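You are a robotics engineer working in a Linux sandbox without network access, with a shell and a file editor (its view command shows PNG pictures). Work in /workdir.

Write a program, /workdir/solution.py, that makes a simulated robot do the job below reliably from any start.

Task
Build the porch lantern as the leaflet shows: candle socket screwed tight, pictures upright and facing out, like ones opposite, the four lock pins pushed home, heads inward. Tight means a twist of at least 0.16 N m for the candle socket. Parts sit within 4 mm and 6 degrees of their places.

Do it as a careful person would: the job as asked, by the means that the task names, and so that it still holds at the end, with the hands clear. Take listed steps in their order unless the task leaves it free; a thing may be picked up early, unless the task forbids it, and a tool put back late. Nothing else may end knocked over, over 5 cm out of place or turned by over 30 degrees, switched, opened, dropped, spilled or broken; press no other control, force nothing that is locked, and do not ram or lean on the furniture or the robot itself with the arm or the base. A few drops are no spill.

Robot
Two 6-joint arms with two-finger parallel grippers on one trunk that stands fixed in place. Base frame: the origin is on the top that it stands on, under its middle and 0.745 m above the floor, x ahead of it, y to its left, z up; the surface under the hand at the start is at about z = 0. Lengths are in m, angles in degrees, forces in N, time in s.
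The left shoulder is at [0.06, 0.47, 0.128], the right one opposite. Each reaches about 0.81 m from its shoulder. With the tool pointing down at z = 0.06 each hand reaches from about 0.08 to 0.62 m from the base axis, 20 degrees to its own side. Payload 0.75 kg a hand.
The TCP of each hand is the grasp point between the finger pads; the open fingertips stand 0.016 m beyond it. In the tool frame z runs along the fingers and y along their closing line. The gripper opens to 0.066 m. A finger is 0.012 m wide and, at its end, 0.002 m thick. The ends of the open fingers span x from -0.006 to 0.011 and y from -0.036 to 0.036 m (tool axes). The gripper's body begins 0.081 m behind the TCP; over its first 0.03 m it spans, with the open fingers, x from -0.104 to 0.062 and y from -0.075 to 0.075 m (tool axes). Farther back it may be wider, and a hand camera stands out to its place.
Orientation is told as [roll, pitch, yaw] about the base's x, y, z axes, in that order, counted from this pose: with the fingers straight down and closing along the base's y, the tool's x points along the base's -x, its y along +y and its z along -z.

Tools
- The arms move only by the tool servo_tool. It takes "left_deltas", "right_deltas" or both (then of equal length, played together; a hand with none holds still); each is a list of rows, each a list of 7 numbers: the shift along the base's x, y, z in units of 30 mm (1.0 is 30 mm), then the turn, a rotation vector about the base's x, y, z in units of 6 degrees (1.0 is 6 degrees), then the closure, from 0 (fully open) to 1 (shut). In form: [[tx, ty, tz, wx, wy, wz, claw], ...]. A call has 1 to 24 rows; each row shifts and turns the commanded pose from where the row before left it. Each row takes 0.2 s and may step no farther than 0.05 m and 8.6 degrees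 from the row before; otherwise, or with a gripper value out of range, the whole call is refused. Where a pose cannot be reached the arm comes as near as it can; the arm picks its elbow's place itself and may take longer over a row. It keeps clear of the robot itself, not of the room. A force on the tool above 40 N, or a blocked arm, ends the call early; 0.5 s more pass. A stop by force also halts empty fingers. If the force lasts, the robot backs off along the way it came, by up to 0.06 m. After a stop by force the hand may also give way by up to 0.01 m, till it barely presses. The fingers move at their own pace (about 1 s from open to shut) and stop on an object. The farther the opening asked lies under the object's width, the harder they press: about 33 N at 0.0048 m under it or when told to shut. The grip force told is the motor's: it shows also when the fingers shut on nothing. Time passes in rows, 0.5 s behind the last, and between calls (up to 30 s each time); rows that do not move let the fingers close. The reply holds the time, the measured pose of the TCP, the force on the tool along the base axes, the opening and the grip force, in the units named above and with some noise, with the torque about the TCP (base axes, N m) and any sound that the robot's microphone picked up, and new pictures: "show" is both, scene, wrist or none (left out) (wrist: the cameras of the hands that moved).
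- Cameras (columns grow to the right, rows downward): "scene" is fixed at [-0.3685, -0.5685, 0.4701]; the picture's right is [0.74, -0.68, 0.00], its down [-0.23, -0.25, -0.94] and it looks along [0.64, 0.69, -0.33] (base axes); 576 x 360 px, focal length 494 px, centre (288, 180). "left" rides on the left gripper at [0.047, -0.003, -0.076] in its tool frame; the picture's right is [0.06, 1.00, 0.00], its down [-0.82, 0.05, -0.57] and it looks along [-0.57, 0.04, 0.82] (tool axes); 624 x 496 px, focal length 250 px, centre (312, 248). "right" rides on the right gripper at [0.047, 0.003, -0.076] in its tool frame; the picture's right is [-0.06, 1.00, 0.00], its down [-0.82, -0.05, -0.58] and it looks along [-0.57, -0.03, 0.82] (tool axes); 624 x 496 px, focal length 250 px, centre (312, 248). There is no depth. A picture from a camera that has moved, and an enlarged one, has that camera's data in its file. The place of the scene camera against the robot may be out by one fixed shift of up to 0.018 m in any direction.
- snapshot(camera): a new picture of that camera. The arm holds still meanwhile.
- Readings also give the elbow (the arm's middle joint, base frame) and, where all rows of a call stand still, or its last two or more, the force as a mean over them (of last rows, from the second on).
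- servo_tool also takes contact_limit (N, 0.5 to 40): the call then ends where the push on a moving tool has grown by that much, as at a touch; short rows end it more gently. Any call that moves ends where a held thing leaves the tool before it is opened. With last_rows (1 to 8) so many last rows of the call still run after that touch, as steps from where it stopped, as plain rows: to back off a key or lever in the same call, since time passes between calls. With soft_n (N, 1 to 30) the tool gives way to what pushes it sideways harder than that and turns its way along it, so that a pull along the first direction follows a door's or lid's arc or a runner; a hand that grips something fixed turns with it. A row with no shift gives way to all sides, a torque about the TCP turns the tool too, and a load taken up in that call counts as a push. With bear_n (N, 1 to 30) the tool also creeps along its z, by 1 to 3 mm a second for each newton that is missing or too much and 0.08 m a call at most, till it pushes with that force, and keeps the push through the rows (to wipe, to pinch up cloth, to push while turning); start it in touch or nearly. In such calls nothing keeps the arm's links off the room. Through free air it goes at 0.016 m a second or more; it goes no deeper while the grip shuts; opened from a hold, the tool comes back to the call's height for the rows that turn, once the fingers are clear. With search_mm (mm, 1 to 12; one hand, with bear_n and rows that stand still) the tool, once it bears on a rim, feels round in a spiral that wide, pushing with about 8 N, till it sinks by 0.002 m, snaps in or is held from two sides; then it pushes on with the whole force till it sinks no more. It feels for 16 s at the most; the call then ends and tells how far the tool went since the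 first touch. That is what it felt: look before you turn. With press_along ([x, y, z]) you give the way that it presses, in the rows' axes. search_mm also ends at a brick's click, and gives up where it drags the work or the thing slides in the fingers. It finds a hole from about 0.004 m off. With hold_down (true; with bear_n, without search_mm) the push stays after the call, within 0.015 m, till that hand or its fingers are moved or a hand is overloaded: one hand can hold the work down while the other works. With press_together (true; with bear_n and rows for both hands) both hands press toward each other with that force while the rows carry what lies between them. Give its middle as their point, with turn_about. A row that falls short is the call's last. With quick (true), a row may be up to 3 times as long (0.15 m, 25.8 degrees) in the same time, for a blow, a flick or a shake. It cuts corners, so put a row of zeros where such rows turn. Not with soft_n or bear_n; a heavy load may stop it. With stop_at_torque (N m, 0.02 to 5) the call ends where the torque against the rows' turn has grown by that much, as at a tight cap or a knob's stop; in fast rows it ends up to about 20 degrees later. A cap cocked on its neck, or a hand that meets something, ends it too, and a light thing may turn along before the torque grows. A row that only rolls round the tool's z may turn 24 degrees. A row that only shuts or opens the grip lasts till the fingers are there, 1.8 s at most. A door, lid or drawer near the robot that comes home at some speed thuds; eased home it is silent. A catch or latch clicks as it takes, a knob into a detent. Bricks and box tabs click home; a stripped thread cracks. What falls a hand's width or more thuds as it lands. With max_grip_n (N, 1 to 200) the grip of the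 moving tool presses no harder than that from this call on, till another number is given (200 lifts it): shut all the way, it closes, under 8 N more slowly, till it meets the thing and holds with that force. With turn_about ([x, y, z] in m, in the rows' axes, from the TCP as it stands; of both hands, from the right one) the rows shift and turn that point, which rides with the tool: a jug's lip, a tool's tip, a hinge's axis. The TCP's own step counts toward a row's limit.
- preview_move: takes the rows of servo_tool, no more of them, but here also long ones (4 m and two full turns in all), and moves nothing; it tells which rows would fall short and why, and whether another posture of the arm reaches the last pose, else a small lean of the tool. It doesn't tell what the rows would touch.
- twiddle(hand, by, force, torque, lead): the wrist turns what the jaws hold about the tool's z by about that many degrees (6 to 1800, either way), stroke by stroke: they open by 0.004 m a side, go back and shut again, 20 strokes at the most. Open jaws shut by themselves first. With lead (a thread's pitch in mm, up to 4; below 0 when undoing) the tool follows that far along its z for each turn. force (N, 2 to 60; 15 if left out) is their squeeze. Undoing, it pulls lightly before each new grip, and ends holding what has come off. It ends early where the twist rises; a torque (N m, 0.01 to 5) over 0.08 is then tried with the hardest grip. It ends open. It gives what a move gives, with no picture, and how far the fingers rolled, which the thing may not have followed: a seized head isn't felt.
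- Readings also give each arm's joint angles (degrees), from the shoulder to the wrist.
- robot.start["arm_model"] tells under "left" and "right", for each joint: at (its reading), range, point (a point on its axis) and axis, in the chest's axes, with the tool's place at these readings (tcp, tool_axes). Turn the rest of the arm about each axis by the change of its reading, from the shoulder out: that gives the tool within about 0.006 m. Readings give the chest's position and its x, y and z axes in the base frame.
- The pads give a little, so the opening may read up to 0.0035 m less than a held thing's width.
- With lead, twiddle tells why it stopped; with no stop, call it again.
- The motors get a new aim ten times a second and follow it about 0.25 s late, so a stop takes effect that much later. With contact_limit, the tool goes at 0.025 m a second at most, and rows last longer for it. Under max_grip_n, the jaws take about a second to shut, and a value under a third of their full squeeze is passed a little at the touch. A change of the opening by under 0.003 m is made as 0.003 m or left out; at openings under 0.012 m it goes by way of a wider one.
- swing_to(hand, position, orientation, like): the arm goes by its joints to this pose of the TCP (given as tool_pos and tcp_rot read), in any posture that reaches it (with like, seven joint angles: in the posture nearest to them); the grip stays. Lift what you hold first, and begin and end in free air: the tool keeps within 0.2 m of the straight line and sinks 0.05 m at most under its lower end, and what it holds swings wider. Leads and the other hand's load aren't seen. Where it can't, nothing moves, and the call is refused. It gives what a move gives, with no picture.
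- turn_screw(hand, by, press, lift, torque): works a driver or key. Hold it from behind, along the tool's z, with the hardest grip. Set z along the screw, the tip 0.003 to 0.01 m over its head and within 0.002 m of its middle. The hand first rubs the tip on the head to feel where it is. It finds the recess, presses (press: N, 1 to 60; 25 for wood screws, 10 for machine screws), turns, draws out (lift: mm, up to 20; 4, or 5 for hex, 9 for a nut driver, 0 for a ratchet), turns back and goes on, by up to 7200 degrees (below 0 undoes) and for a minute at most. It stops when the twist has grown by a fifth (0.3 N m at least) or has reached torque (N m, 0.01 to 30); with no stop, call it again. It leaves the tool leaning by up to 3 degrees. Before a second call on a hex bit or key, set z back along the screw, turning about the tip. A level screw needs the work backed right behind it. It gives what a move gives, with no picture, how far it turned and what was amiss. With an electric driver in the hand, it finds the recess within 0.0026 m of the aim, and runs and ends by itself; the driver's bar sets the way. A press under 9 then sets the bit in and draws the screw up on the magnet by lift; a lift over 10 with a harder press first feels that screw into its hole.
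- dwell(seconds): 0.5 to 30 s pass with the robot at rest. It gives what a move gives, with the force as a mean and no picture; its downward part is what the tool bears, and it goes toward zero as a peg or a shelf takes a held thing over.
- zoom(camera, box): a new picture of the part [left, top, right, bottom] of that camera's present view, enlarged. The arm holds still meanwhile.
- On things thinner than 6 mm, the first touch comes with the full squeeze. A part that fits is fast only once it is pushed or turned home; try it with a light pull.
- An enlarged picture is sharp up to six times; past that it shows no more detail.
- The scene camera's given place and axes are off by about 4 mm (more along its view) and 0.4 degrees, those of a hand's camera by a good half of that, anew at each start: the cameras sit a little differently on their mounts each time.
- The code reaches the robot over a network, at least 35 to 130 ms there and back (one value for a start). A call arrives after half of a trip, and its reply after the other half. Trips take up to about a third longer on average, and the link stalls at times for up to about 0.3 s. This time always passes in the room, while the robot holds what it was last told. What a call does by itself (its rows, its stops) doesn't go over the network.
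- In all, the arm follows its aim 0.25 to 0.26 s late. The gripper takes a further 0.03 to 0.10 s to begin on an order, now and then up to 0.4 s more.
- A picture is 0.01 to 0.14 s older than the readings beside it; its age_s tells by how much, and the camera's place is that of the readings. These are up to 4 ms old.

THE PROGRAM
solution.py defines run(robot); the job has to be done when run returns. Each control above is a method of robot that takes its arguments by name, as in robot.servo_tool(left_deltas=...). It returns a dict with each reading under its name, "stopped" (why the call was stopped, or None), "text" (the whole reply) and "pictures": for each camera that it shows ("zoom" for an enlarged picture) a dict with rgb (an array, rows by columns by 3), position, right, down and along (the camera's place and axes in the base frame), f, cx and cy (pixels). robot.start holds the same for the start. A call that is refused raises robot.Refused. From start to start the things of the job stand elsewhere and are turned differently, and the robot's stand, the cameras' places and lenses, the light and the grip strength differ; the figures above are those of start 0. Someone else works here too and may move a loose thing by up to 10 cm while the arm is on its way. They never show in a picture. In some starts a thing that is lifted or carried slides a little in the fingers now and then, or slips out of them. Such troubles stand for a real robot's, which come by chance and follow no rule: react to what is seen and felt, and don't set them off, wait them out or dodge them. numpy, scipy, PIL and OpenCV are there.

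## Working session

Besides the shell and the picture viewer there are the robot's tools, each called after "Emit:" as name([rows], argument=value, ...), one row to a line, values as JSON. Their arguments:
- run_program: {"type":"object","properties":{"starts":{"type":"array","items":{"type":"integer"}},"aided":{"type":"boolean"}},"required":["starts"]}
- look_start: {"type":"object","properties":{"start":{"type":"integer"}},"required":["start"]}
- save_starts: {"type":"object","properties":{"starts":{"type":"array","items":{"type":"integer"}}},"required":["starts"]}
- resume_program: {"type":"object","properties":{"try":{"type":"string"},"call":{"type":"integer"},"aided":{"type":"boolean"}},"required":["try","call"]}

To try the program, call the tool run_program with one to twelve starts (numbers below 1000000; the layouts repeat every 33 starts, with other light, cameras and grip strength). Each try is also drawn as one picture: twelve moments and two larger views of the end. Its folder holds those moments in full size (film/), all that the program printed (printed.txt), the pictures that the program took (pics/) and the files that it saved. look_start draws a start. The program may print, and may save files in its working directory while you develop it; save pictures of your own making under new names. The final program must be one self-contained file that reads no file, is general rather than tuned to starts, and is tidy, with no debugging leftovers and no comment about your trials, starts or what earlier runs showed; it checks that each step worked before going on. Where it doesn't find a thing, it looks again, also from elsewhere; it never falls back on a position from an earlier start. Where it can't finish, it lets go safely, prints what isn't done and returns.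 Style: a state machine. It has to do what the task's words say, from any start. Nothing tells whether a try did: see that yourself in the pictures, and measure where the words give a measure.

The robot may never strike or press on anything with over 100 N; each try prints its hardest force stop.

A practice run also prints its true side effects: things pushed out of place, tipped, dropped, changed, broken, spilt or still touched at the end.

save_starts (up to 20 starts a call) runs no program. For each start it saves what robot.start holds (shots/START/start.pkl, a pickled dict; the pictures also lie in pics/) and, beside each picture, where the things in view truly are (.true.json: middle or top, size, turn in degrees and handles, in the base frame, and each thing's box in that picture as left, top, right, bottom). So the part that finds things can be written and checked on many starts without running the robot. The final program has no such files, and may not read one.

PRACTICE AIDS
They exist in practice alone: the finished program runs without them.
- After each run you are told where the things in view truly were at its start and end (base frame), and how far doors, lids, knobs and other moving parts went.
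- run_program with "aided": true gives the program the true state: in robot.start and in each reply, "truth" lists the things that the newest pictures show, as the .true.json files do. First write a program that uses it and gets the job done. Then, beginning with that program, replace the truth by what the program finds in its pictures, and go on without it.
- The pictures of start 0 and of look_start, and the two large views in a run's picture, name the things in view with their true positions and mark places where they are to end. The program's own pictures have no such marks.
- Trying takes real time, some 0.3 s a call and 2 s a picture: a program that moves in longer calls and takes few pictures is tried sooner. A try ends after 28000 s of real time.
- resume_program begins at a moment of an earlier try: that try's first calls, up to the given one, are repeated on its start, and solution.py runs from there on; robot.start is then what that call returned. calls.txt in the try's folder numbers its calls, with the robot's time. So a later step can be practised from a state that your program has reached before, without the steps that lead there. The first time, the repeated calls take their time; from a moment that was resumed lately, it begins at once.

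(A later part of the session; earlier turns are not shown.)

Emit:
run_program(starts=[396,398,403,409,412,413,414,416,422,424,425,426])

```text
start 396: the program ran to its end; ended at 2512 s after 1665 calls; force stops 0; side effects: none; picture: runs/040_start396/film.png
truly, at the start (base frame, m): lantern base middle [0.323, 0.031, 0.021], turned -172.0 degrees; battery candle middle [0.212, 0.184, 0.037], turned -67.0 degrees; grooved post middle [0.375, 0.288, 0.105], turned -97.0 degrees; grooved post middle [0.439, 0.28, 0.105], turned -7.0 degrees; lock pin middle [0.278, 0.213, 0.008], turned -67.0 degrees; grooved post middle [0.367, 0.223, 0.105], turned -97.0 degrees; grooved post middle [0.431, 0.215, 0.105], turned -7.0 degrees; lock pin middle [0.498, 0.079, 0.008], turned -117.0 degrees; maple panel middle [0.253, -0.234, 0.078], turned -73.0 degrees; pine panel middle [0.288, -0.223, 0.078], turned -73.0 degrees; maple panel middle [0.379, -0.196, 0.078], turned -73.0 degrees; pine panel middle [0.33, -0.211, 0.078], turned -73.0 degrees; lantern frame middle [0.376, 0.449, 0.022], turned 135.0 degrees; candle socket middle [0.563, -0.222, 0.015], turned 157.0 degrees; panel holder middle [0.313, -0.216, 0.013], turned -73.0 degrees; post holder middle [0.403, 0.251, 0.016], turned -97.0 degrees
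truly, at the end (base frame, m): lantern base middle [0.324, 0.031, 0.021], turned -172.0 degrees; battery candle middle [0.324, 0.031, 0.087], turned -58.0 degrees; grooved post middle [0.375, 0.099, 0.108], turned -172.0 degrees; lock pin middle [0.391, -0.019, 0.194], turned 98.0 degrees; grooved post middle [0.273, -0.037, 0.108], turned 8.0 degrees; lock pin middle [0.374, 0.099, 0.194], turned -172.0 degrees; grooved post middle [0.392, -0.02, 0.108], turned 98.0 degrees; lock pin middle [0.273, -0.036, 0.194], turned 8.0 degrees; grooved post middle [0.256, 0.082, 0.108], turned -82.0 degrees; lock pin middle [0.255, 0.083, 0.194], turned -82.0 degrees; maple panel middle [0.383, 0.04, 0.104], turned 98.0 degrees; pine panel middle [0.332, -0.028, 0.104], turned 8.0 degrees; maple panel middle [0.264, 0.023, 0.104], turned -82.0 degrees; pine panel middle [0.315, 0.091, 0.104], turned -172.0 degrees; lantern frame middle [0.323, 0.032, 0.196], turned 98.0 degrees; candle socket middle [0.324, 0.031, 0.049], turned 54.0 degrees
approach: the pin is not where it was
verify: the pin stands 14 mm out
The lantern is built.
[1665 2512s] END None real 4411 cpu 395

start 398: the program ran to its end; ended at 2665 s after 1753 calls; force stops 0; side effects: none; picture: runs/040_start398/film.png
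truly, at the start (base frame, m): lantern base middle [0.434, 0.019, 0.021], turned -98.0 degrees; battery candle middle [0.535, -0.224, 0.037], turned 20.0 degrees; grooved post middle [0.385, 0.298, 0.105], turned -98.0 degrees; lock pin middle [0.203, 0.435, 0.008], turned -24.0 degrees; grooved post middle [0.45, 0.288, 0.105], turned -8.0 degrees; lock pin middle [0.5, 0.15, 0.008], turned -167.0 degrees; grooved post middle [0.376, 0.233, 0.105], turned -98.0 degrees; lock pin middle [0.235, 0.032, 0.008], turned -23.0 degrees; grooved post middle [0.44, 0.224, 0.105], turned -8.0 degrees; lock pin middle [0.12, -0.023, 0.008], turned -45.0 degrees; maple panel middle [0.312, -0.184, 0.078], turned -83.0 degrees; pine panel middle [0.348, -0.179, 0.078], turned -83.0 degrees; maple panel middle [0.443, -0.167, 0.078], turned -83.0 degrees; pine panel middle [0.392, -0.174, 0.078], turned -83.0 degrees; lantern frame middle [0.341, 0.436, 0.022], turned 11.0 degrees; candle socket middle [0.277, 0.156, 0.015], turned -42.0 degrees
truly, at the end (base frame, m): lantern base middle [0.381, 0.029, 0.021], turned -98.0 degrees; battery candle middle [0.381, 0.029, 0.087], turned -48.0 degrees; grooved post middle [0.312, -0.022, 0.108], turned -9.0 degrees; lock pin middle [0.448, 0.08, 0.194], turned 174.0 degrees; grooved post middle [0.431, -0.039, 0.108], turned 81.0 degrees; lock pin middle [0.33, 0.097, 0.194], turned -98.0 degrees; grooved post middle [0.449, 0.079, 0.108], turned 174.0 degrees; lock pin middle [0.432, -0.038, 0.194], turned 82.0 degrees; grooved post middle [0.33, 0.097, 0.108], turned -98.0 degrees; lock pin middle [0.313, -0.022, 0.194], turned -9.0 degrees; maple panel middle [0.44, 0.02, 0.104], turned 82.0 degrees; pine panel middle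 [0.372, -0.03, 0.104], turned -8.0 degrees; maple panel middle [0.32, 0.037, 0.104], turned -98.0 degrees; pine panel middle [0.389, 0.089, 0.104], turned 172.0 degrees; lantern frame middle [0.38, 0.029, 0.196], turned 82.0 degrees; candle socket middle [0.381, 0.029, 0.049], turned 39.0 degrees
survey: the panel was not found
verify: the pin stands 10 mm out
verify: the pin stands 14 mm out
The lantern is built.
[1753 2665s] END None real 4704 cpu 405

start 403: the program ran to its end; ended at 2487 s after 1637 calls; force stops 0; side effects: none; picture: runs/040_start403/film.png
truly, at the start (base frame, m): lantern base middle [0.393, 0.055, 0.021], turned -100.0 degrees; battery candle middle [0.243, -0.295, 0.037], turned -125.0 degrees; grooved post middle [0.319, 0.26, 0.105], turned -85.0 degrees; lock pin middle [0.242, 0.521, 0.008], turned 160.0 degrees; grooved post middle [0.384, 0.266, 0.105], turned 5.0 degrees; lock pin middle [0.495, 0.233, 0.008], turned 63.0 degrees; grooved post middle [0.325, 0.196, 0.105], turned -85.0 degrees; lock pin middle [0.195, 0.423, 0.008], turned -13.0 degrees; grooved post middle [0.39, 0.201, 0.105], turned 5.0 degrees; lock pin middle [0.24, 0.091, 0.008], turned -78.0 degrees; maple panel middle [0.196, -0.189, 0.078], turned -79.0 degrees; pine panel middle [0.232, -0.182, 0.078], turned -79.0 degrees; maple panel middle [0.325, -0.163, 0.078], turned -79.0 degrees; pine panel middle [0.275, -0.173, 0.078], turned -79.0 degrees; lantern frame middle [0.448, 0.447, 0.022], turned -86.0 degrees; candle socket middle [0.425, -0.081, 0.015], turned 86.0 degrees
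truly, at the end (base frame, m): lantern base middle [0.366, 0.057, 0.021], turned -100.0 degrees; battery candle middle [0.366, 0.058, 0.087], turned 128.0 degrees; grooved post middle [0.435, 0.106, 0.108], turned 170.0 degrees; lock pin middle [0.435, 0.106, 0.194], turned 169.0 degrees; grooved post middle [0.414, -0.012, 0.108], turned 80.0 degrees; lock pin middle [0.296, 0.009, 0.194], turned -10.0 degrees; grooved post middle [0.296, 0.009, 0.108], turned -10.0 degrees; lock pin middle [0.414, -0.011, 0.194], turned 80.0 degrees; grooved post middle [0.317, 0.127, 0.108], turned -100.0 degrees; lock pin middle [0.317, 0.127, 0.194], turned -100.0 degrees; maple panel middle [0.376, 0.117, 0.104], turned 170.0 degrees; pine panel middle [0.306, 0.067, 0.104], turned -100.0 degrees; maple panel middle [0.355, -0.002, 0.104], turned -10.0 degrees; pine panel middle [0.424, 0.047, 0.104], turned 80.0 degrees; lantern frame middle [0.366, 0.058, 0.196], turned -10.0 degrees; candle socket middle [0.366, 0.057, 0.049], turned 167.0 degrees
The lantern is built.
[1637 2487s] END None real 4343 cpu 380

start 409: the program ran to its end; ended at 2430 s after 1593 calls; force stops 0; side effects: none; picture: runs/040_start409/film.png
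truly, at the start (base frame, m): lantern base middle [0.251, 0.022, 0.021], turned 110.0 degrees; battery candle middle [0.203, -0.164, 0.037], turned 7.0 degrees; grooved post middle [0.27, 0.271, 0.105], turned -54.0 degrees; lock pin middle [0.313, 0.382, 0.008], turned 156.0 degrees; grooved post middle [0.322, 0.309, 0.105], turned 36.0 degrees; lock pin middle [0.396, 0.082, 0.008], turned -121.0 degrees; grooved post middle [0.308, 0.218, 0.105], turned -54.0 degrees; grooved post middle [0.361, 0.257, 0.105], turned 36.0 degrees; lock pin middle [0.448, 0.07, 0.008], turned 112.0 degrees; maple panel middle [0.299, -0.238, 0.078], turned -64.0 degrees; pine panel middle [0.332, -0.221, 0.078], turned -64.0 degrees; maple panel middle [0.417, -0.179, 0.078], turned -64.0 degrees; pine panel middle [0.371, -0.202, 0.078], turned -64.0 degrees; lantern frame middle [0.535, 0.34, 0.022], turned -124.0 degrees; candle socket middle [0.401, -0.051, 0.015], turned 8.0 degrees; post holder middle [0.315, 0.264, 0.016], turned -54.0 degrees
truly, at the end (base frame, m): lantern base middle [0.251, 0.022, 0.021], turned 111.0 degrees; battery candle middle [0.252, 0.022, 0.087], turned 90.0 degrees; grooved post middle [0.216, -0.055, 0.108], turned 21.0 degrees; lock pin middle [0.217, -0.054, 0.194], turned 21.0 degrees; grooved post middle [0.329, -0.012, 0.108], turned 111.0 degrees; lock pin middle [0.286, 0.1, 0.194], turned -159.0 degrees; grooved post middle [0.286, 0.1, 0.108], turned -159.0 degrees; lock pin middle [0.174, 0.057, 0.194], turned -69.0 degrees; grooved post middle [0.174, 0.057, 0.108], turned -70.0 degrees; lock pin middle [0.328, -0.011, 0.194], turned 111.0 degrees; maple panel middle [0.308, 0.044, 0.104], turned 111.0 degrees; pine panel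 middle [0.273, -0.034, 0.104], turned 21.0 degrees; maple panel middle [0.195, 0.001, 0.104], turned -69.0 degrees; pine panel middle [0.23, 0.079, 0.104], turned -159.0 degrees; lantern frame middle [0.252, 0.023, 0.196], turned 111.0 degrees; candle socket middle [0.251, 0.022, 0.049], turned 27.0 degrees
insert: the socket did not go in
verify: the pin stands 12 mm out
The lantern is built.
[1593 2430s] END None real 4518 cpu 381

start 412: the program ran to its end; ended at 2577 s after 1720 calls; force stops 0; side effects: none; picture: runs/040_start412/film.png
truly, at the start (base frame, m): lantern base middle [0.378, -0.009, 0.021], turned -30.0 degrees; grooved post middle [0.422, 0.245, 0.105], turned -103.0 degrees; grooved post middle [0.485, 0.23, 0.105], turned -13.0 degrees; lock pin middle [0.213, 0.254, 0.008], turned -170.0 degrees; grooved post middle [0.407, 0.182, 0.105], turned -103.0 degrees; lock pin middle [0.224, 0.121, 0.008], turned -39.0 degrees; grooved post middle [0.47, 0.167, 0.105], turned -13.0 degrees; lock pin middle [0.215, -0.043, 0.008], turned -36.0 degrees; maple panel middle [0.378, -0.2, 0.078], turned -113.0 degrees; pine panel middle [0.412, -0.214, 0.078], turned -113.0 degrees; maple panel middle [0.5, -0.251, 0.078], turned -113.0 degrees; pine panel middle [0.452, -0.231, 0.078], turned -113.0 degrees; lantern frame middle [0.398, 0.397, 0.022], turned 130.0 degrees; candle socket middle [0.136, -0.025, 0.015], turned -144.0 degrees; panel holder middle [0.435, -0.224, 0.013], turned -113.0 degrees; post holder middle [0.446, 0.206, 0.016], turned -103.0 degrees
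truly, at the end (base frame, m): lantern base middle [0.33, 0.03, 0.021], turned -30.0 degrees; battery candle middle [0.33, 0.03, 0.087], turned 108.0 degrees; grooved post middle [0.412, 0.052, 0.108], turned 150.0 degrees; lock pin middle [0.412, 0.053, 0.194], turned 151.0 degrees; grooved post middle [0.352, -0.052, 0.108], turned 60.0 degrees; lock pin middle [0.353, -0.051, 0.194], turned 61.0 degrees; grooved post middle [0.248, 0.007, 0.108], turned -30.0 degrees; lock pin middle [0.248, 0.008, 0.194], turned -30.0 degrees; grooved post middle [0.308, 0.112, 0.108], turned -120.0 degrees; lock pin middle [0.308, 0.112, 0.194], turned -120.0 degrees; maple panel middle [0.3, -0.023, 0.104], turned -30.0 degrees; pine panel middle [0.278, 0.06, 0.104], turned -120.0 degrees; maple panel middle [0.36, 0.081, 0.104], turned 150.0 degrees; pine panel middle [0.382, 0.0, 0.104], turned 60.0 degrees; lantern frame middle [0.33, 0.03, 0.196], turned 150.0 degrees; candle socket middle [0.33, 0.03, 0.049], turned -79.0 degrees
verify: the pin stands 2 mm out
The lantern is built.
[1720 2577s] END None real 4492 cpu 405

start 413: the program ran to its end; ended at 1491 s after 809 calls; force stops 0; side effects: none; picture: runs/040_start413/film.png
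truly, at the start (base frame, m): lantern base middle [0.293, 0.053, 0.021], turned -174.0 degrees; battery candle middle [0.384, -0.281, 0.037], turned -44.0 degrees; grooved post middle [0.409, 0.299, 0.105], turned -81.0 degrees; lock pin middle [0.246, 0.325, 0.008], turned 20.0 degrees; grooved post middle [0.473, 0.309, 0.105], turned 9.0 degrees; lock pin middle [0.059, 0.173, 0.008], turned -143.0 degrees; grooved post middle [0.419, 0.235, 0.105], turned -81.0 degrees; lock pin middle [0.122, 0.056, 0.008], turned -6.0 degrees; grooved post middle [0.484, 0.245, 0.105], turned 9.0 degrees; lock pin middle [0.145, 0.133, 0.008], turned -164.0 degrees; maple panel middle [0.296, -0.153, 0.078], turned -80.0 degrees; pine panel middle [0.332, -0.146, 0.078], turned -80.0 degrees; maple panel middle [0.426, -0.129, 0.078], turned -80.0 degrees; pine panel middle [0.375, -0.138, 0.078], turned -80.0 degrees; lantern frame middle [0.337, 0.457, 0.022], turned 28.0 degrees; candle socket middle [0.186, -0.138, 0.015], turned 91.0 degrees
truly, at the end (base frame, m): lantern base middle [0.341, 0.026, 0.021], turned -174.0 degrees; battery candle middle [0.341, 0.027, 0.087], turned -37.0 degrees; grooved post middle [0.409, 0.299, 0.105], turned -81.0 degrees; lock pin middle [0.246, 0.325, 0.008], turned 20.0 degrees; grooved post middle [0.473, 0.309, 0.105], turned 9.0 degrees; lock pin middle [0.059, 0.173, 0.008], turned -143.0 degrees; grooved post middle [0.16, -0.074, 0.096], turned 30.0 degrees; lock pin middle [0.122, 0.056, 0.008], turned -6.0 degrees; grooved post middle [0.484, 0.245, 0.105], turned 9.0 degrees; lock pin middle [0.145, 0.133, 0.008], turned -164.0 degrees; maple panel middle [0.296, -0.153, 0.078], turned -80.0 degrees; pine panel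 middle [0.332, -0.146, 0.078], turned -80.0 degrees; maple panel middle [0.426, -0.129, 0.078], turned -80.0 degrees; pine panel middle [0.375, -0.138, 0.078], turned -80.0 degrees; lantern frame middle [0.337, 0.457, 0.022], turned 28.0 degrees; candle socket middle [0.341, 0.026, 0.049], turned 94.0 degrees
align: the base is not where it was
align: the base is not where it was
align: the base is not where it was
align: the base is not where it was
align: the base is not where it was
align: the base is not where it was
align: the base is not where it was
align: the base is not where it was
align: the base is not where it was
Not in place: post, post, post, post, panel, panel, panel, panel, frame, pin, pin, pin, pin
[809 1490s] END None real 2862 cpu 225

start 414: the program ran to its end; ended at 2488 s after 1722 calls; force stops 0; side effects: none; picture: runs/040_start414/film.png
truly, at the start (base frame, m): lantern base middle [0.458, 0.093, 0.021], turned -122.0 degrees; battery candle middle [0.269, 0.199, 0.037], turned -99.0 degrees; grooved post middle [0.456, 0.352, 0.105], turned -83.0 degrees; lock pin middle [0.362, 0.247, 0.008], turned 110.0 degrees; grooved post middle [0.521, 0.36, 0.105], turned 7.0 degrees; lock pin middle [0.247, 0.045, 0.008], turned 49.0 degrees; grooved post middle [0.464, 0.287, 0.105], turned -83.0 degrees; lock pin middle [0.297, 0.346, 0.008], turned 160.0 degrees; grooved post middle [0.529, 0.295, 0.105], turned 7.0 degrees; lock pin middle [0.352, 0.483, 0.008], turned -3.0 degrees; maple panel middle [0.356, -0.152, 0.078], turned -66.0 degrees; pine panel middle [0.39, -0.138, 0.078], turned -66.0 degrees; maple panel middle [0.477, -0.099, 0.078], turned -66.0 degrees; pine panel middle [0.43, -0.12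, 0.078], turned -66.0 degrees; lantern frame middle [0.476, 0.553, 0.022], turned 169.0 degrees; candle socket middle [0.17, 0.151, 0.015], turned -129.0 degrees
truly, at the end (base frame, m): lantern base middle [0.411, 0.131, 0.021], turned -124.0 degrees; battery candle middle [0.411, 0.131, 0.087], turned -77.0 degrees; grooved post middle [0.494, 0.148, 0.108], turned 146.0 degrees; lock pin middle [0.494, 0.148, 0.194], turned 147.0 degrees; grooved post middle [0.327, 0.115, 0.108], turned -34.0 degrees; lock pin middle [0.394, 0.215, 0.194], turned -124.0 degrees; grooved post middle [0.427, 0.048, 0.108], turned 56.0 degrees; lock pin middle [0.427, 0.048, 0.194], turned 56.0 degrees; grooved post middle [0.394, 0.215, 0.108], turned -124.0 degrees; lock pin middle [0.327, 0.115, 0.194], turned -33.0 degrees; maple panel middle [0.461, 0.099, 0.104], turned 56.0 degrees; pine panel middle [0.377, 0.082, 0.104], turned -34.0 degrees; maple panel middle [0.361, 0.165, 0.104], turned -124.0 degrees; pine panel middle [0.444, 0.181, 0.104], turned 146.0 degrees; lantern frame middle [0.411, 0.132, 0.196], turned -124.0 degrees; candle socket middle [0.411, 0.131, 0.049], turned -39.0 degrees
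insert: the panel did not go in
The lantern is built.
[1722 2488s] END None real 4388 cpu 395

start 416: the program ran to its end; ended at 2465 s after 1605 calls; force stops 0; side effects: none; picture: runs/040_start416/film.png
truly, at the start (base frame, m): lantern base middle [0.318, 0.022, 0.021], turned 88.0 degrees; battery candle middle [0.437, -0.137, 0.037], turned -30.0 degrees; grooved post middle [0.357, 0.324, 0.105], turned -107.0 degrees; lock pin middle [0.393, 0.161, 0.008], turned 175.0 degrees; grooved post middle [0.419, 0.306, 0.105], turned -17.0 degrees; lock pin middle [0.278, 0.252, 0.008], turned 63.0 degrees; grooved post middle [0.339, 0.262, 0.105], turned -107.0 degrees; lock pin middle [0.15, -0.038, 0.008], turned 36.0 degrees; grooved post middle [0.401, 0.243, 0.105], turned -17.0 degrees; lock pin middle [0.263, 0.188, 0.008], turned -145.0 degrees; maple panel middle [0.19, -0.178, 0.078], turned -100.0 degrees; pine panel middle [0.226, -0.184, 0.078], turned -100.0 degrees; maple panel middle [0.319, -0.201, 0.078], turned -100.0 degrees; pine panel middle [0.269, -0.192, 0.078], turned -100.0 degrees; lantern frame middle [0.418, 0.459, 0.022], turned 12.0 degrees; candle socket middle [0.169, 0.047, 0.015], turned -37.0 degrees
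truly, at the end (base frame, m): lantern base middle [0.317, 0.022, 0.021], turned 87.0 degrees; battery candle middle [0.317, 0.023, 0.087], turned 93.0 degrees; grooved post middle [0.254, -0.035, 0.108], turned -2.0 degrees; lock pin middle [0.379, 0.08, 0.194], turned 179.0 degrees; grooved post middle [0.38, 0.08, 0.108], turned 177.0 degrees; lock pin middle [0.255, -0.035, 0.194], turned -2.0 degrees; grooved post middle [0.374, -0.04, 0.108], turned 87.0 degrees; lock pin middle [0.374, -0.04, 0.194], turned 87.0 degrees; grooved post middle [0.26, 0.085, 0.108], turned -93.0 degrees; lock pin middle [0.26, 0.085, 0.194], turned -94.0 degrees; maple panel middle [0.377, 0.019, 0.104], turned 87.0 degrees; pine panel middle [0.32, 0.083, 0.104], turned 177.0 degrees; maple panel middle [0.257, 0.025, 0.104], turned -93.0 degrees; pine panel middle [0.314, -0.037, 0.104], turned -3.0 degrees; lantern frame middle [0.317, 0.023, 0.196], turned -93.0 degrees; candle socket middle [0.317, 0.022, 0.049], turned 58.0 degrees
verify: the pin is not in its seat
verify: the pin stands 7 mm out
The lantern is built.
[1605 2465s] END None real 4308 cpu 380

start 422: the program ran to its end; ended at 2981 s after 1896 calls; force stops 1, the hardest at 40 N; side effects: none; picture: runs/040_start422/film.png
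truly, at the start (base frame, m): lantern base middle [0.364, 0.099, 0.021], turned -177.0 degrees; battery candle middle [0.178, 0.194, 0.037], turned 35.0 degrees; grooved post middle [0.38, 0.353, 0.105], turned -87.0 degrees; grooved post middle [0.445, 0.357, 0.105], turned 3.0 degrees; lock pin middle [0.21, 0.436, 0.008], turned -2.0 degrees; grooved post middle [0.384, 0.288, 0.105], turned -87.0 degrees; grooved post middle [0.449, 0.292, 0.105], turned 3.0 degrees; lock pin middle [0.161, 0.041, 0.008], turned -57.0 degrees; maple panel middle [0.349, -0.146, 0.078], turned -76.0 degrees; pine panel middle [0.385, -0.137, 0.078], turned -76.0 degrees; maple panel middle [0.478, -0.114, 0.078], turned -76.0 degrees; pine panel middle [0.428, -0.126, 0.078], turned -76.0 degrees; lantern frame middle [0.405, 0.554, 0.022], turned -105.0 degrees; candle socket middle [0.206, -0.176, 0.015], turned 44.0 degrees; panel holder middle [0.41, -0.131, 0.013], turned -76.0 degrees; post holder middle [0.415, 0.322, 0.016], turned -87.0 degrees
truly, at the end (base frame, m): lantern base middle [0.365, 0.1, 0.021], turned -178.0 degrees; battery candle middle [0.365, 0.099, 0.087], turned 32.0 degrees; grooved post middle [0.307, 0.038, 0.108], turned 2.0 degrees; lock pin middle [0.308, 0.038, 0.194], turned 2.0 degrees; grooved post middle [0.423, 0.162, 0.108], turned -178.0 degrees; lock pin middle [0.427, 0.042, 0.194], turned 92.0 degrees; grooved post middle [0.427, 0.042, 0.108], turned 92.0 degrees; lock pin middle [0.303, 0.158, 0.194], turned -89.0 degrees; grooved post middle [0.303, 0.157, 0.108], turned -89.0 degrees; lock pin middle [0.422, 0.162, 0.194], turned -179.0 degrees; maple panel middle [0.425, 0.102, 0.104], turned 92.0 degrees; pine panel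 middle [0.366, 0.04, 0.104], turned 2.0 degrees; maple panel middle [0.305, 0.097, 0.104], turned -88.0 degrees; pine panel middle [0.362, 0.16, 0.104], turned -178.0 degrees; lantern frame middle [0.365, 0.1, 0.196], turned 92.0 degrees; candle socket middle [0.365, 0.1, 0.049], turned -33.0 degrees
grasp: the fingers did not close on the pin
verify: the pin stands 3 mm out
approach: the pin is not where it was
verify: the pin is not in its seat
verify: the pin is not in its seat
insert: the pin did not go in
The lantern is built.
[1896 2981s] END None real 5256 cpu 470

start 424: the program ran to its end; ended at 2395 s after 1627 calls; force stops 0; side effects: none; picture: runs/040_start424/film.png
truly, at the start (base frame, m): lantern base middle [0.327, 0.078, 0.021], turned 0.0 degrees; battery candle middle [0.354, -0.041, 0.037], turned 170.0 degrees; grooved post middle [0.402, 0.275, 0.105], turned -96.0 degrees; lock pin middle [0.287, 0.233, 0.008], turned -18.0 degrees; grooved post middle [0.466, 0.269, 0.105], turned -6.0 degrees; grooved post middle [0.395, 0.211, 0.105], turned -96.0 degrees; lock pin middle [0.231, 0.341, 0.008], turned 114.0 degrees; grooved post middle [0.46, 0.204, 0.105], turned -6.0 degrees; lock pin middle [0.242, 0.19, 0.008], turned -166.0 degrees; maple panel middle [0.267, -0.256, 0.078], turned -81.0 degrees; pine panel middle [0.303, -0.25, 0.078], turned -81.0 degrees; maple panel middle [0.397, -0.236, 0.078], turned -81.0 degrees; pine panel middle [0.347, -0.244, 0.078], turned -81.0 degrees; lantern frame middle [0.371, 0.393, 0.022], turned -90.0 degrees; candle socket middle [0.572, -0.171, 0.015], turned -174.0 degrees; post holder middle [0.431, 0.24, 0.016], turned -96.0 degrees
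truly, at the end (base frame, m): lantern base middle [0.327, 0.078, 0.021], turned 0.0 degrees; battery candle middle [0.327, 0.078, 0.087], turned 18.0 degrees; grooved post middle [0.387, 0.018, 0.108], turned 90.0 degrees; lock pin middle [0.387, 0.018, 0.194], turned 90.0 degrees; grooved post middle [0.387, 0.138, 0.108], turned 180.0 degrees; lock pin middle [0.266, 0.138, 0.194], turned -90.0 degrees; grooved post middle [0.267, 0.018, 0.108], turned 0.0 degrees; lock pin middle [0.267, 0.018, 0.194], turned 0.0 degrees; grooved post middle [0.267, 0.138, 0.108], turned -90.0 degrees; lock pin middle [0.386, 0.138, 0.194], turned -180.0 degrees; maple panel middle [0.387, 0.078, 0.104], turned 90.0 degrees; pine panel middle [0.326, 0.137, 0.104], turned -180.0 degrees; maple panel middle [0.266, 0.078, 0.104], turned -90.0 degrees; pine panel middle [0.327, 0.017, 0.104], turned 0.0 degrees; lantern frame middle [0.326, 0.078, 0.196], turned -90.0 degrees; candle socket middle [0.327, 0.078, 0.049], turned -135.0 degrees
verify: the pin stands 4 mm out
The lantern is built.
[1627 2395s] END None real 4245 cpu 365

start 425: the program ran to its end; ended at 2581 s after 1800 calls; force stops 0; side effects: none; picture: runs/040_start425/film.png
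truly, at the start (base frame, m): lantern base middle [0.446, 0.048, 0.021], turned -128.0 degrees; battery candle middle [0.221, 0.004, 0.037], turned -156.0 degrees; grooved post middle [0.362, 0.288, 0.105], turned -90.0 degrees; lock pin middle [0.268, 0.313, 0.008], turned 13.0 degrees; grooved post middle [0.427, 0.288, 0.105], turned 0.0 degrees; lock pin middle [0.156, 0.386, 0.008], turned 95.0 degrees; grooved post middle [0.362, 0.223, 0.105], turned -90.0 degrees; lock pin middle [0.233, 0.137, 0.008], turned -115.0 degrees; grooved post middle [0.427, 0.223, 0.105], turned 0.0 degrees; lock pin middle [0.538, 0.224, 0.008], turned -9.0 degrees; maple panel middle [0.435, -0.189, 0.078], turned -96.0 degrees; pine panel middle [0.471, -0.192, 0.078], turned -96.0 degrees; maple panel middle [0.566, -0.202, 0.078], turned -96.0 degrees; pine panel middle [0.515, -0.197, 0.078], turned -96.0 degrees; lantern frame middle [0.492, 0.431, 0.022], turned -45.0 degrees; candle socket middle [0.297, -0.182, 0.015], turned -121.0 degrees
truly, at the end (base frame, m): lantern base middle [0.355, 0.044, 0.021], turned -128.0 degrees; battery candle middle [0.355, 0.044, 0.087], turned -134.0 degrees; grooved post middle [0.439, 0.055, 0.108], turned 142.0 degrees; lock pin middle [0.439, 0.055, 0.194], turned 143.0 degrees; grooved post middle [0.365, -0.04, 0.108], turned 52.0 degrees; lock pin middle [0.156, 0.386, 0.008], turned 95.0 degrees; grooved post middle [0.271, 0.034, 0.108], turned -39.0 degrees; lock pin middle [0.271, 0.034, 0.194], turned -38.0 degrees; grooved post middle [0.344, 0.129, 0.108], turned -128.0 degrees; lock pin middle [0.365, -0.04, 0.194], turned 52.0 degrees; maple panel middle [0.392, 0.092, 0.104], turned 142.0 degrees; pine panel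 middle [0.308, 0.081, 0.104], turned -128.0 degrees; maple panel middle [0.318, -0.003, 0.104], turned -38.0 degrees; pine panel middle [0.402, 0.007, 0.104], turned 52.0 degrees; lantern frame middle [0.355, 0.044, 0.196], turned 142.0 degrees; candle socket middle [0.355, 0.044, 0.049], turned 83.0 degrees
drag: the base slipped out of the left hand
grasp: the fingers did not get round the socket
grasp: the fingers did not get round the pin
approach: the left arm was stopped on its way: out of reach
approach: the left arm was stopped on its way: out of reach
approach: the left arm was stopped on its way: out of reach
approach: the left arm was stopped on its way: out of reach
approach: the left arm was stopped on its way: out of reach
approach: the left arm was stopped on its way: out of reach
approach: the left arm was stopped on its way: out of reach
Not in place: pin
[1800 2581s] END None real 4540 cpu 407

start 426: the program ran to its end; ended at 2494 s after 1652 calls; force stops 0; side effects: none; picture: runs/040_start426/film.png
truly, at the start (base frame, m): lantern base middle [0.28, -0.036, 0.021], turned -3.0 degrees; battery candle middle [0.185, -0.274, 0.037], turned -160.0 degrees; grooved post middle [0.239, 0.303, 0.105], turned -76.0 degrees; lock pin middle [0.208, 0.387, 0.008], turned 106.0 degrees; grooved post middle [0.301, 0.319, 0.105], turned 14.0 degrees; lock pin middle [0.141, 0.071, 0.008], turned -72.0 degrees; grooved post middle [0.255, 0.24, 0.105], turned -76.0 degrees; lock pin middle [0.081, 0.249, 0.008], turned 56.0 degrees; grooved post middle [0.318, 0.256, 0.105], turned 14.0 degrees; lock pin middle [0.44, 0.308, 0.008], turned -64.0 degrees; maple panel middle [0.325, -0.214, 0.078], turned -86.0 degrees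; pine panel middle [0.362, -0.211, 0.078], turned -86.0 degrees; maple panel middle [0.457, -0.205, 0.078], turned -86.0 degrees; pine panel middle [0.406, -0.208, 0.078], turned -86.0 degrees; lantern frame middle [0.475, 0.46, 0.022], turned 47.0 degrees; candle socket middle [0.083, 0.071, 0.015], turned -6.0 degrees
truly, at the end (base frame, m): lantern base middle [0.279, -0.035, 0.021], turned -3.0 degrees; battery candle middle [0.279, -0.036, 0.087], turned 137.0 degrees; grooved post middle [0.216, -0.092, 0.108], turned -4.0 degrees; lock pin middle [0.223, 0.028, 0.194], turned -93.0 degrees; grooved post middle [0.343, 0.021, 0.108], turned 177.0 degrees; lock pin middle [0.335, -0.098, 0.194], turned 87.0 degrees; grooved post middle [0.223, 0.028, 0.108], turned -93.0 degrees; lock pin middle [0.216, -0.091, 0.194], turned -3.0 degrees; grooved post middle [0.336, -0.099, 0.108], turned 87.0 degrees; lock pin middle [0.342, 0.021, 0.194], turned 176.0 degrees; maple panel middle [0.339, -0.039, 0.104], turned 87.0 degrees; pine panel middle [0.282, 0.024, 0.104], turned 177.0 degrees; maple panel middle [0.219, -0.032, 0.104], turned -94.0 degrees; pine panel middle [0.276, -0.096, 0.104], turned -4.0 degrees; lantern frame middle [0.279, -0.035, 0.196], turned -93.0 degrees; candle socket middle [0.279, -0.035, 0.049], turned 95.0 degrees
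insert: the post did not go in
approach: the pin is not where it was
The lantern is built.
[1652 2494s] END None real 4346 cpu 388
```

```bash
cd /workdir; grep -n "FAILED\|MOVE\|== seek\|SEATED" runs/040_start413/log.txt | cut -c1-170 | head -40; n=$(grep -n "FAILED" runs/040_start413/log.txt | head -1 | cut -d: -f1); sed -n "$((n-32)),$((n+3))p" runs/040_start413/log.txt | grep -v " mv " | cut -c1-330
```

```text
87:[103 p35 220s] MOVE socket right grip150 lean0 [ 0.  0. 33.] -> [120. -40.   0.] short0
113:[148 p40 294s] MOVE socket left grip165 lean0 [ 0.  0. 33.] -> [292.  50.  34.] short0
148:[196 p51 389s] FAILED align the base is not where it was
152:[200 p51 395s] == seek real 964 cpu 61
180:[209 p52 416s] == seek real 1020 cpu 65
334:[516 p70 844s] SEATED socket [ 0.  -0.1  0.3 -0.1 -0.1 -0. ] dd 0.39 fast True base [339.7  22.9] 6.3
336:[516 p70 844s] == seek real 1792 cpu 87
364:[523 p71 861s] MOVE candle right grip34 lean16 [-0. -0. 51.] -> [340.  23.  49.] short0
406:[577 p79 952s] SEATED candle [-0.2 -0.   1.  -0.1  0.1  0.1] dd 0.42 fast True base [339.8  22.1] 6.0
469:[594 p82 997s] MOVE post0 left grip77 lean32 [  3.  -0. 115.] -> [406. -31.  34.] short0
500:[625 p88 1044s] FAILED align the base is not where it was
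504:[628 p88 1049s] == seek real 2120 cpu 134
532:[636 p89 1067s] == seek real 2160 cpu 139
571:[648 p92 1101s] FAILED align the base is not where it was
575:[652 p92 1107s] == seek real 2238 cpu 149
601:[658 p93 1124s] == seek real 2272 cpu 153
641:[673 p96 1162s] FAILED align the base is not where it was
645:[677 p96 1168s] == seek real 2345 cpu 161
671:[683 p97 1186s] == seek real 2371 cpu 165
710:[695 p100 1218s] FAILED align the base is not where it was
714:[699 p100 1224s] == seek real 2426 cpu 173
740:[705 p101 1241s] == seek real 2454 cpu 177
780:[718 p104 1275s] FAILED align the base is not where it was
784:[722 p104 1281s] == seek real 2516 cpu 185
810:[728 p105 1299s] == seek real 2551 cpu 190
850:[741 p109 1333s] FAILED align the base is not where it was
854:[744 p109 1338s] == seek real 2620 cpu 199
880:[750 p110 1356s] == seek real 2647 cpu 203
920:[766 p114 1395s] FAILED align the base is not where it was
924:[770 p114 1402s] == seek real 2724 cpu 212
950:[776 p115 1421s] == seek real 2748 cpu 215
991:[792 p119 1458s] FAILED align the base is not where it was
[157 p41 322s] o041 left z3.2 socket 392 0.93 s2.4 2.1
[160 p42 325s] o042 left z2.5 socket 388 0.95 s0.6 0.2
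[160 p42 325s] == grasp real 764 cpu 48
[167 p42 333s]  adv l left -0.0 (lat|left|F) 1.1|18.5|3 1.0|16.1|4 0.8|13.6|5 0.4|10.0|5 0.7|6.7|5 0.5|3.3|4 0.5|-0.0|4 rot [-0.1 -0.   0.2] w 55.9
[168 p42 334s]  grip l 0.0 -> 41.0 32.8 shift [-0.   0.7 -1.9]
[169 p43 334s] o043 left z2.1 socket 318 0.95 s0.7 0.9
[176 p43 342s]  adv l left 0.3 (lat|left|F) 1.2|15.5|2 2.9|14.9|1 2.0|13.9|4 1.3|10.9|6 0.6|9.3|8 1.6|3.1|6 0.8|0.3|6 rot [ 0.1  0.1 -0. ] w 41.0
[177 p44 342s] o044 left z2.1 socket 319 0.94 s0.1 0.0
[177 p44 342s] == carry real 810 cpu 49
[181 p44 352s] == align real 837 cpu 49
[182 p45 352s] o045 left z2.1 base 76 0.00 s0.0 BAD 0.0|socket 325 0.95 s0.1 0.0
[182 p45 352s]  doubt 0.65 miss [[-1.5, 0.6, 11.7]] inhand [ 1.5 -0.3  2.   0.1  0.  -0.1]
[183 p46 352s] o046 left z2.4 base 26 0.00 s0.0 BAD 0.0|socket 370 0.95 s0.1 0.0
[184 p47 352s] o047 scene z6.0 Gpanelholder 130 0.90 s1.5 21.5|base 123 0.83 s3.8 49.0|socket 106 0.11 s0.7 BAD 1.0|panelholder 140 0.15 s2.1 BAD 6.7|panel0 97 0.47 s3.9 14.2|panel1 42 0.11 s0.3 BAD 0.6
[184 p47 352s]  doubt 0.63 miss [[-1.8, 0.4, 12.0]] inhand [ 1.5 -0.3  1.9  0.1  0.  -0.1]
[185 p48 352s] o048 scene z6.0 Gpanelholder 142 0.29 s0.9 BAD 0.5|base 205 0.82 s3.3 15.2|socket 108 0.12 s0.9 BAD 0.5|panelholder 46 0.02 s0.1 BAD 0.0|panel0 47 0.64 s0.8 0.2|panel1 33 0.13 s1.9 BAD 3.3
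[185 p48 352s]  doubt 0.63 miss [[-1.8, 0.5, 12.0]] inhand [ 1.5 -0.3  1.9  0.1  0.  -0.1]
[186 p48 356s]  grip r 66.0 -> 65.9 0.2 shift [-0.   0.1 -0. ]
[190 p49 368s] o049 right z3.8 Gpostholder 395 0.86 s1.9 2.5|base 197 0.34 s4.5 BAD 5.8|socket 122 0.76 s1.0 0.8|post0 118 0.80 s2.0 1.9|post1 29 0.99 s0.1 0.0|post2 44 0.97 s0.2 0.0|post3 115 0.95 s0.5 0.2|postholder 66 0.86 s0.9 0.2
[190 p49 368s]  doubt 0.48 miss [[-1.7, -1.0, 15.5]] inhand [ 1.5 -0.2  2.   0.1  0.1 -0.1]
[191 p50 368s] o050 right z3.7 Gpostholder 346 0.90 s1.0 0.3|base 237 0.04 s1.0 BAD 0.3|socket 117 0.73 s1.5 0.2|post0 85 0.90 s0.3 0.1|post1 28 0.97 s0.2 0.0|post2 29 0.98 s0.0 0.0|post3 80 0.92 s0.3 0.1|postholder 78 0.90 s0.2 0.0
[191 p50 368s]  doubt 0.45 miss [[-1.7, -1.0, 15.6]] inhand [ 1.5 -0.2  2.   0.1  0.2 -0.1]
[196 p51 389s] o051 right z6.0 Gpanelholder 94 0.18 s0.6 BAD 0.5|base 97 0.00 s0.0 BAD 0.0|socket 203 0.88 s0.5 0.5|panel2 115 0.38 s2.0 BAD 12.3|pin1 55 0.73 s0.6 0.3|pin3 61 0.75 s1.0 0.5
[196 p51 389s]  doubt 0.31 miss [[-1.1, -1.8, 19.0]] inhand [ 1.5 -0.3  2.   0.1  0.2 -0.1]
[196 p51 389s]  doubt 0.31 miss [[-1.1, -1.8, 19.0]] inhand [ 1.5 -0.3  2.   0.1  0.2 -0.1]
[196 p51 389s]  doubt 0.31 miss [[-1.1, -1.8, 19.0]] inhand [ 1.5 -0.3  2.   0.1  0.2 -0.1]
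[196 p51 389s] FAILED align the base is not where it was
[196 p51 389s] == recover real 953 cpu 61
[199 p51 394s]  adv l left -0.2 (lat|left|F) 0.6|2.4|5 0.2|-0.2|6 rot [ 0.2  0.2 -0. ] w 41.0
[200 p51 395s] == choose real 964 cpu 61
```

```bash
cd /workdir; grep -n "FAILED" runs/040_start425/log.txt | cut -c1-170 | head -4; n=$(grep -n "FAILED grasp the fingers did not get round the pin" runs/040_start425/log.txt | head -1 | cut -d: -f1); sed -n "$((n-16)),$((n+32))p" runs/040_start425/log.txt | cut -c1-360
```

```text
141:[203 p59 336s] FAILED drag the base slipped out of the left hand
272:[445 p81 685s] FAILED grasp the fingers did not get round the socket
1297:[1735 p290 2484s] FAILED grasp the fingers did not get round the pin
1308:[1744 p291 2496s] FAILED approach the left arm was stopped on its way: out of reach
[1717 p287 2457s] == verify real 4364 cpu 367
[1718 p288 2457s] o288 left z2.5 Gbase 357 0.58 s1.2 0.4|pin2 72 0.67 s0.9 0.5|frame 129 0.88 s0.7 0.2|post0 37 0.61 s1.7 0.4|post2 11 0.74 s1.0 0.4
[1718 p288 2457s] SEATED pin2 [-0.2 -0.1  0.1  0.6 -0.6 -0.2] dd 0.24 fast True base [347.7  43.5] 52.0
[1718 p288 2457s] == choose real 4369 cpu 368
[1718 p288 2457s] PLAN 3.1 pin3 left grip64 lean-40 [-7.  8. 22.] -> [334. 123. 186.] short17 3s
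[1718 p288 2457s] == approach real 4373 cpu 372
[1718 p288 2457s] MOVE pin3 left grip64 lean-40 [-7.  8. 22.] -> [334. 123. 186.] short17
[1719 p288 2463s]  grip l 28.0 -> 28.2 0.0 shift [-0.2  0.8  0.4]
[1722 p288 2472s]  mv l 35  at [202.7 401.5  75.4] miss [ 1.9 -0.8 -0.1] [-0.5 -1.  -0.3] F [2.3, -1.5, 5.7] Mz -0.01 w 28.2 eq [-0.1, -0.5, 0.0, -0.1, -0.6, 0.5] sag [-0.2, 1.0, 0.1, 0.2, -0.0, 0.2]
[1723 p289 2472s] o289 left z3.3 pin3 154 0.79 s0.5 0.0
[1725 p289 2475s]  mv l 4  at [174.2 400.   41.7] miss [ 2.1 -0.4  0.8] [-0.4 -0.5  0.6] F [2.3, 0.5, 5.7] Mz -0.09 w 28.2 eq [0.5, -0.3, -0.1, -0.3, -0.1, 0.1] sag [0.1, 0.8, 0.0, 0.0, -0.1, 0.3]
[1726 p290 2475s] o290 left z2.6 pin3 93 0.84 s0.7 0.2
[1726 p290 2475s] == grasp real 4395 cpu 373
[1728 p290 2478s] ["left hand out of reach, approached as far as the arm can: row 1 (row 1: the arm would meet the robot's body; short by 0.004 m and 0.0 degrees)"]
[1729 p290 2478s]  adv l left 23.4 (lat|left|F) 1.3|23.4|5 1.1|23.2|-1 rot [ 0.2 -0.4  0.2] w 28.2
[1735 p290 2484s]  adv l left -0.6 (lat|left|F) 1.9|23.0|7 1.0|18.4|6 1.3|14.9|7 0.4|9.4|7 1.4|4.8|7 1.3|-0.6|6 rot [ 0.2  0.1 -0.2] w 28.2
[1735 p290 2484s] FAILED grasp the fingers did not get round the pin
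[1735 p290 2484s] == recover real 4403 cpu 373
[1737 p290 2486s] == choose real 4405 cpu 373
[1737 p290 2486s] PLAN 3.9 pin3 left grip63 lean-32 [-7.  7. 23.] -> [334. 123. 186.] short17 4s
[1737 p290 2486s] == approach real 4409 cpu 377
[1737 p290 2486s] MOVE pin3 left grip63 lean-32 [-7.  7. 23.] -> [334. 123. 186.] short17
[1738 p290 2491s]  grip l 28.0 -> 28.2 0.1 shift [-0.2  0.  -0. ]
[1740 p290 2493s]  mv l 4  at [190.6 402.8  82.2] miss [-1.7  0.9  0.2] [ 0.1 -0.1  0. ] F [9.9, -2.0, -2.6] Mz 0.11 w 28.2 eq [0.0, -0.4, 0.3, 0.1, 0.0, -0.0] sag [0.1, 0.6, 0.2, 0.1, -0.1, 0.3]
[1741 p291 2493s] o291 left z3.3 pin3 141 0.87 s0.7 0.2
[1743 p291 2496s] ["left hand out of reach, approached as far as the arm can: row 3 (row 3: the arm would meet the robot's body; short by 0.006 m and 0.0 degrees)"]
[1744 p291 2496s]  mv l 4  at [172.9 400.3  48.8] miss [4.5 0.3 4.9] [ 0.2 -0.2  0.3] F [0.5, -0.1, -2.4] Mz -0.01 w 28.2 eq [0.3, -0.3, -1.1, 0.3, 1.3, -0.4] sag [0.1, 0.6, 0.2, 0.1, -0.1, 0.3]
[1744 p291 2496s] FAILED approach the left arm was stopped on its way: out of reach
[1744 p291 2496s] == recover real 4421 cpu 378
[1746 p291 2498s] == choose real 4424 cpu 378
[1746 p291 2498s] PLAN 4.0 pin3 left grip63 lean-32 [-7.  7. 23.] -> [334. 123. 186.] short17 4s
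[1746 p291 2498s] == approach real 4428 cpu 382
[1746 p291 2498s] MOVE pin3 left grip63 lean-32 [-7.  7. 23.] -> [334. 123. 186.] short17
[1747 p291 2503s]  grip l 28.0 -> 28.2 0.1 shift [ 0.2 -0.1  0.1]
[1749 p291 2505s]  mv l 4  at [191.1 402.4  80.5] miss [-1.2  0.5 -1.5] [0.2 0.  0.2] F [0.1, -0.8, -7.4] Mz 0.05 w 28.2 eq [0.0, -0.0, 0.4, 0.0, -0.4, -0.2] sag [0.1, 0.6, 0.4, 0.1, -0.2, 0.2]
[1750 p292 2505s] o292 left z3.3 pin3 149 0.86 s1.0 0.4
[1752 p292 2508s] ["left hand out of reach, approached as far as the arm can: row 3 (row 3: the arm would meet the robot's body; short by 0.003 m and 0.0 degrees)"]
[1753 p292 2508s]  mv l 4  at [172.3 399.6  49.2] miss [ 3.8 -0.5  5.3] [0. 0. 0.] F [0.5, 0.5, -5.4] Mz 0.02 w 28.2 eq [0.1, -0.3, -1.2, 0.2, 1.5, -0.3] sag [0.1, 0.6, 0.4, 0.1, -0.2, 0.2]
[1753 p292 2508s] FAILED approach the left arm was stopped on its way: out of reach
[1753 p292 2508s] == recover real 4443 cpu 382
[1755 p292 2510s] == choose real 4444 cpu 382
[1755 p292 2510s] PLAN 4.4 pin3 left grip22 lean-32 [-0.  0. 19.] -> [334. 123. 186.] short17 4s
[1755 p292 2510s] == approach real 4448 cpu 386
[1755 p292 2510s] MOVE pin3 left grip22 lean-32 [-0.  0. 19.] -> [334. 123. 186.] short17
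[1756 p292 2515s]  grip l 26.0 -> 25.0 0.0 shift [ 0.3 -0.1  0.2]
[1758 p292 2520s]  mv l 17  at [149.7 355.4  79.1] miss [-1.8  0.8  1. ] [-0.1 -0.   0.2] F [-0.9, 0.8, -6.6] Mz 0.03 w 25.0 eq [-0.2, -0.5, 0.2, -0.3, 0.2, -0.3] sag [0.0, 0.4, 0.5, -0.0, -0.1, 0.0]
[1759 p293 2520s] o293 left z3.3 pin3 157 0.83 s1.1 0.5
[1761 p293 2522s] ["left hand out of reach, approached as far as the arm can: row 3 (row 3: the arm would meet the robot's body; short by 0.007 m and 0.0 degrees)"]
[1762 p293 2523s]  mv l 4  at [151.5 372.9  45.4] miss [ 2.  -5.5  5.4] [-0.1  0.   0.2] F [-3.2, 4.4, -1.1] Mz -0.04 w 25.0 eq [-0.0, -0.1, -1.5, -0.3, 1.5, 0.3] sag [0.0, 0.4, 0.5, -0.0, -0.1, 0.0]
```

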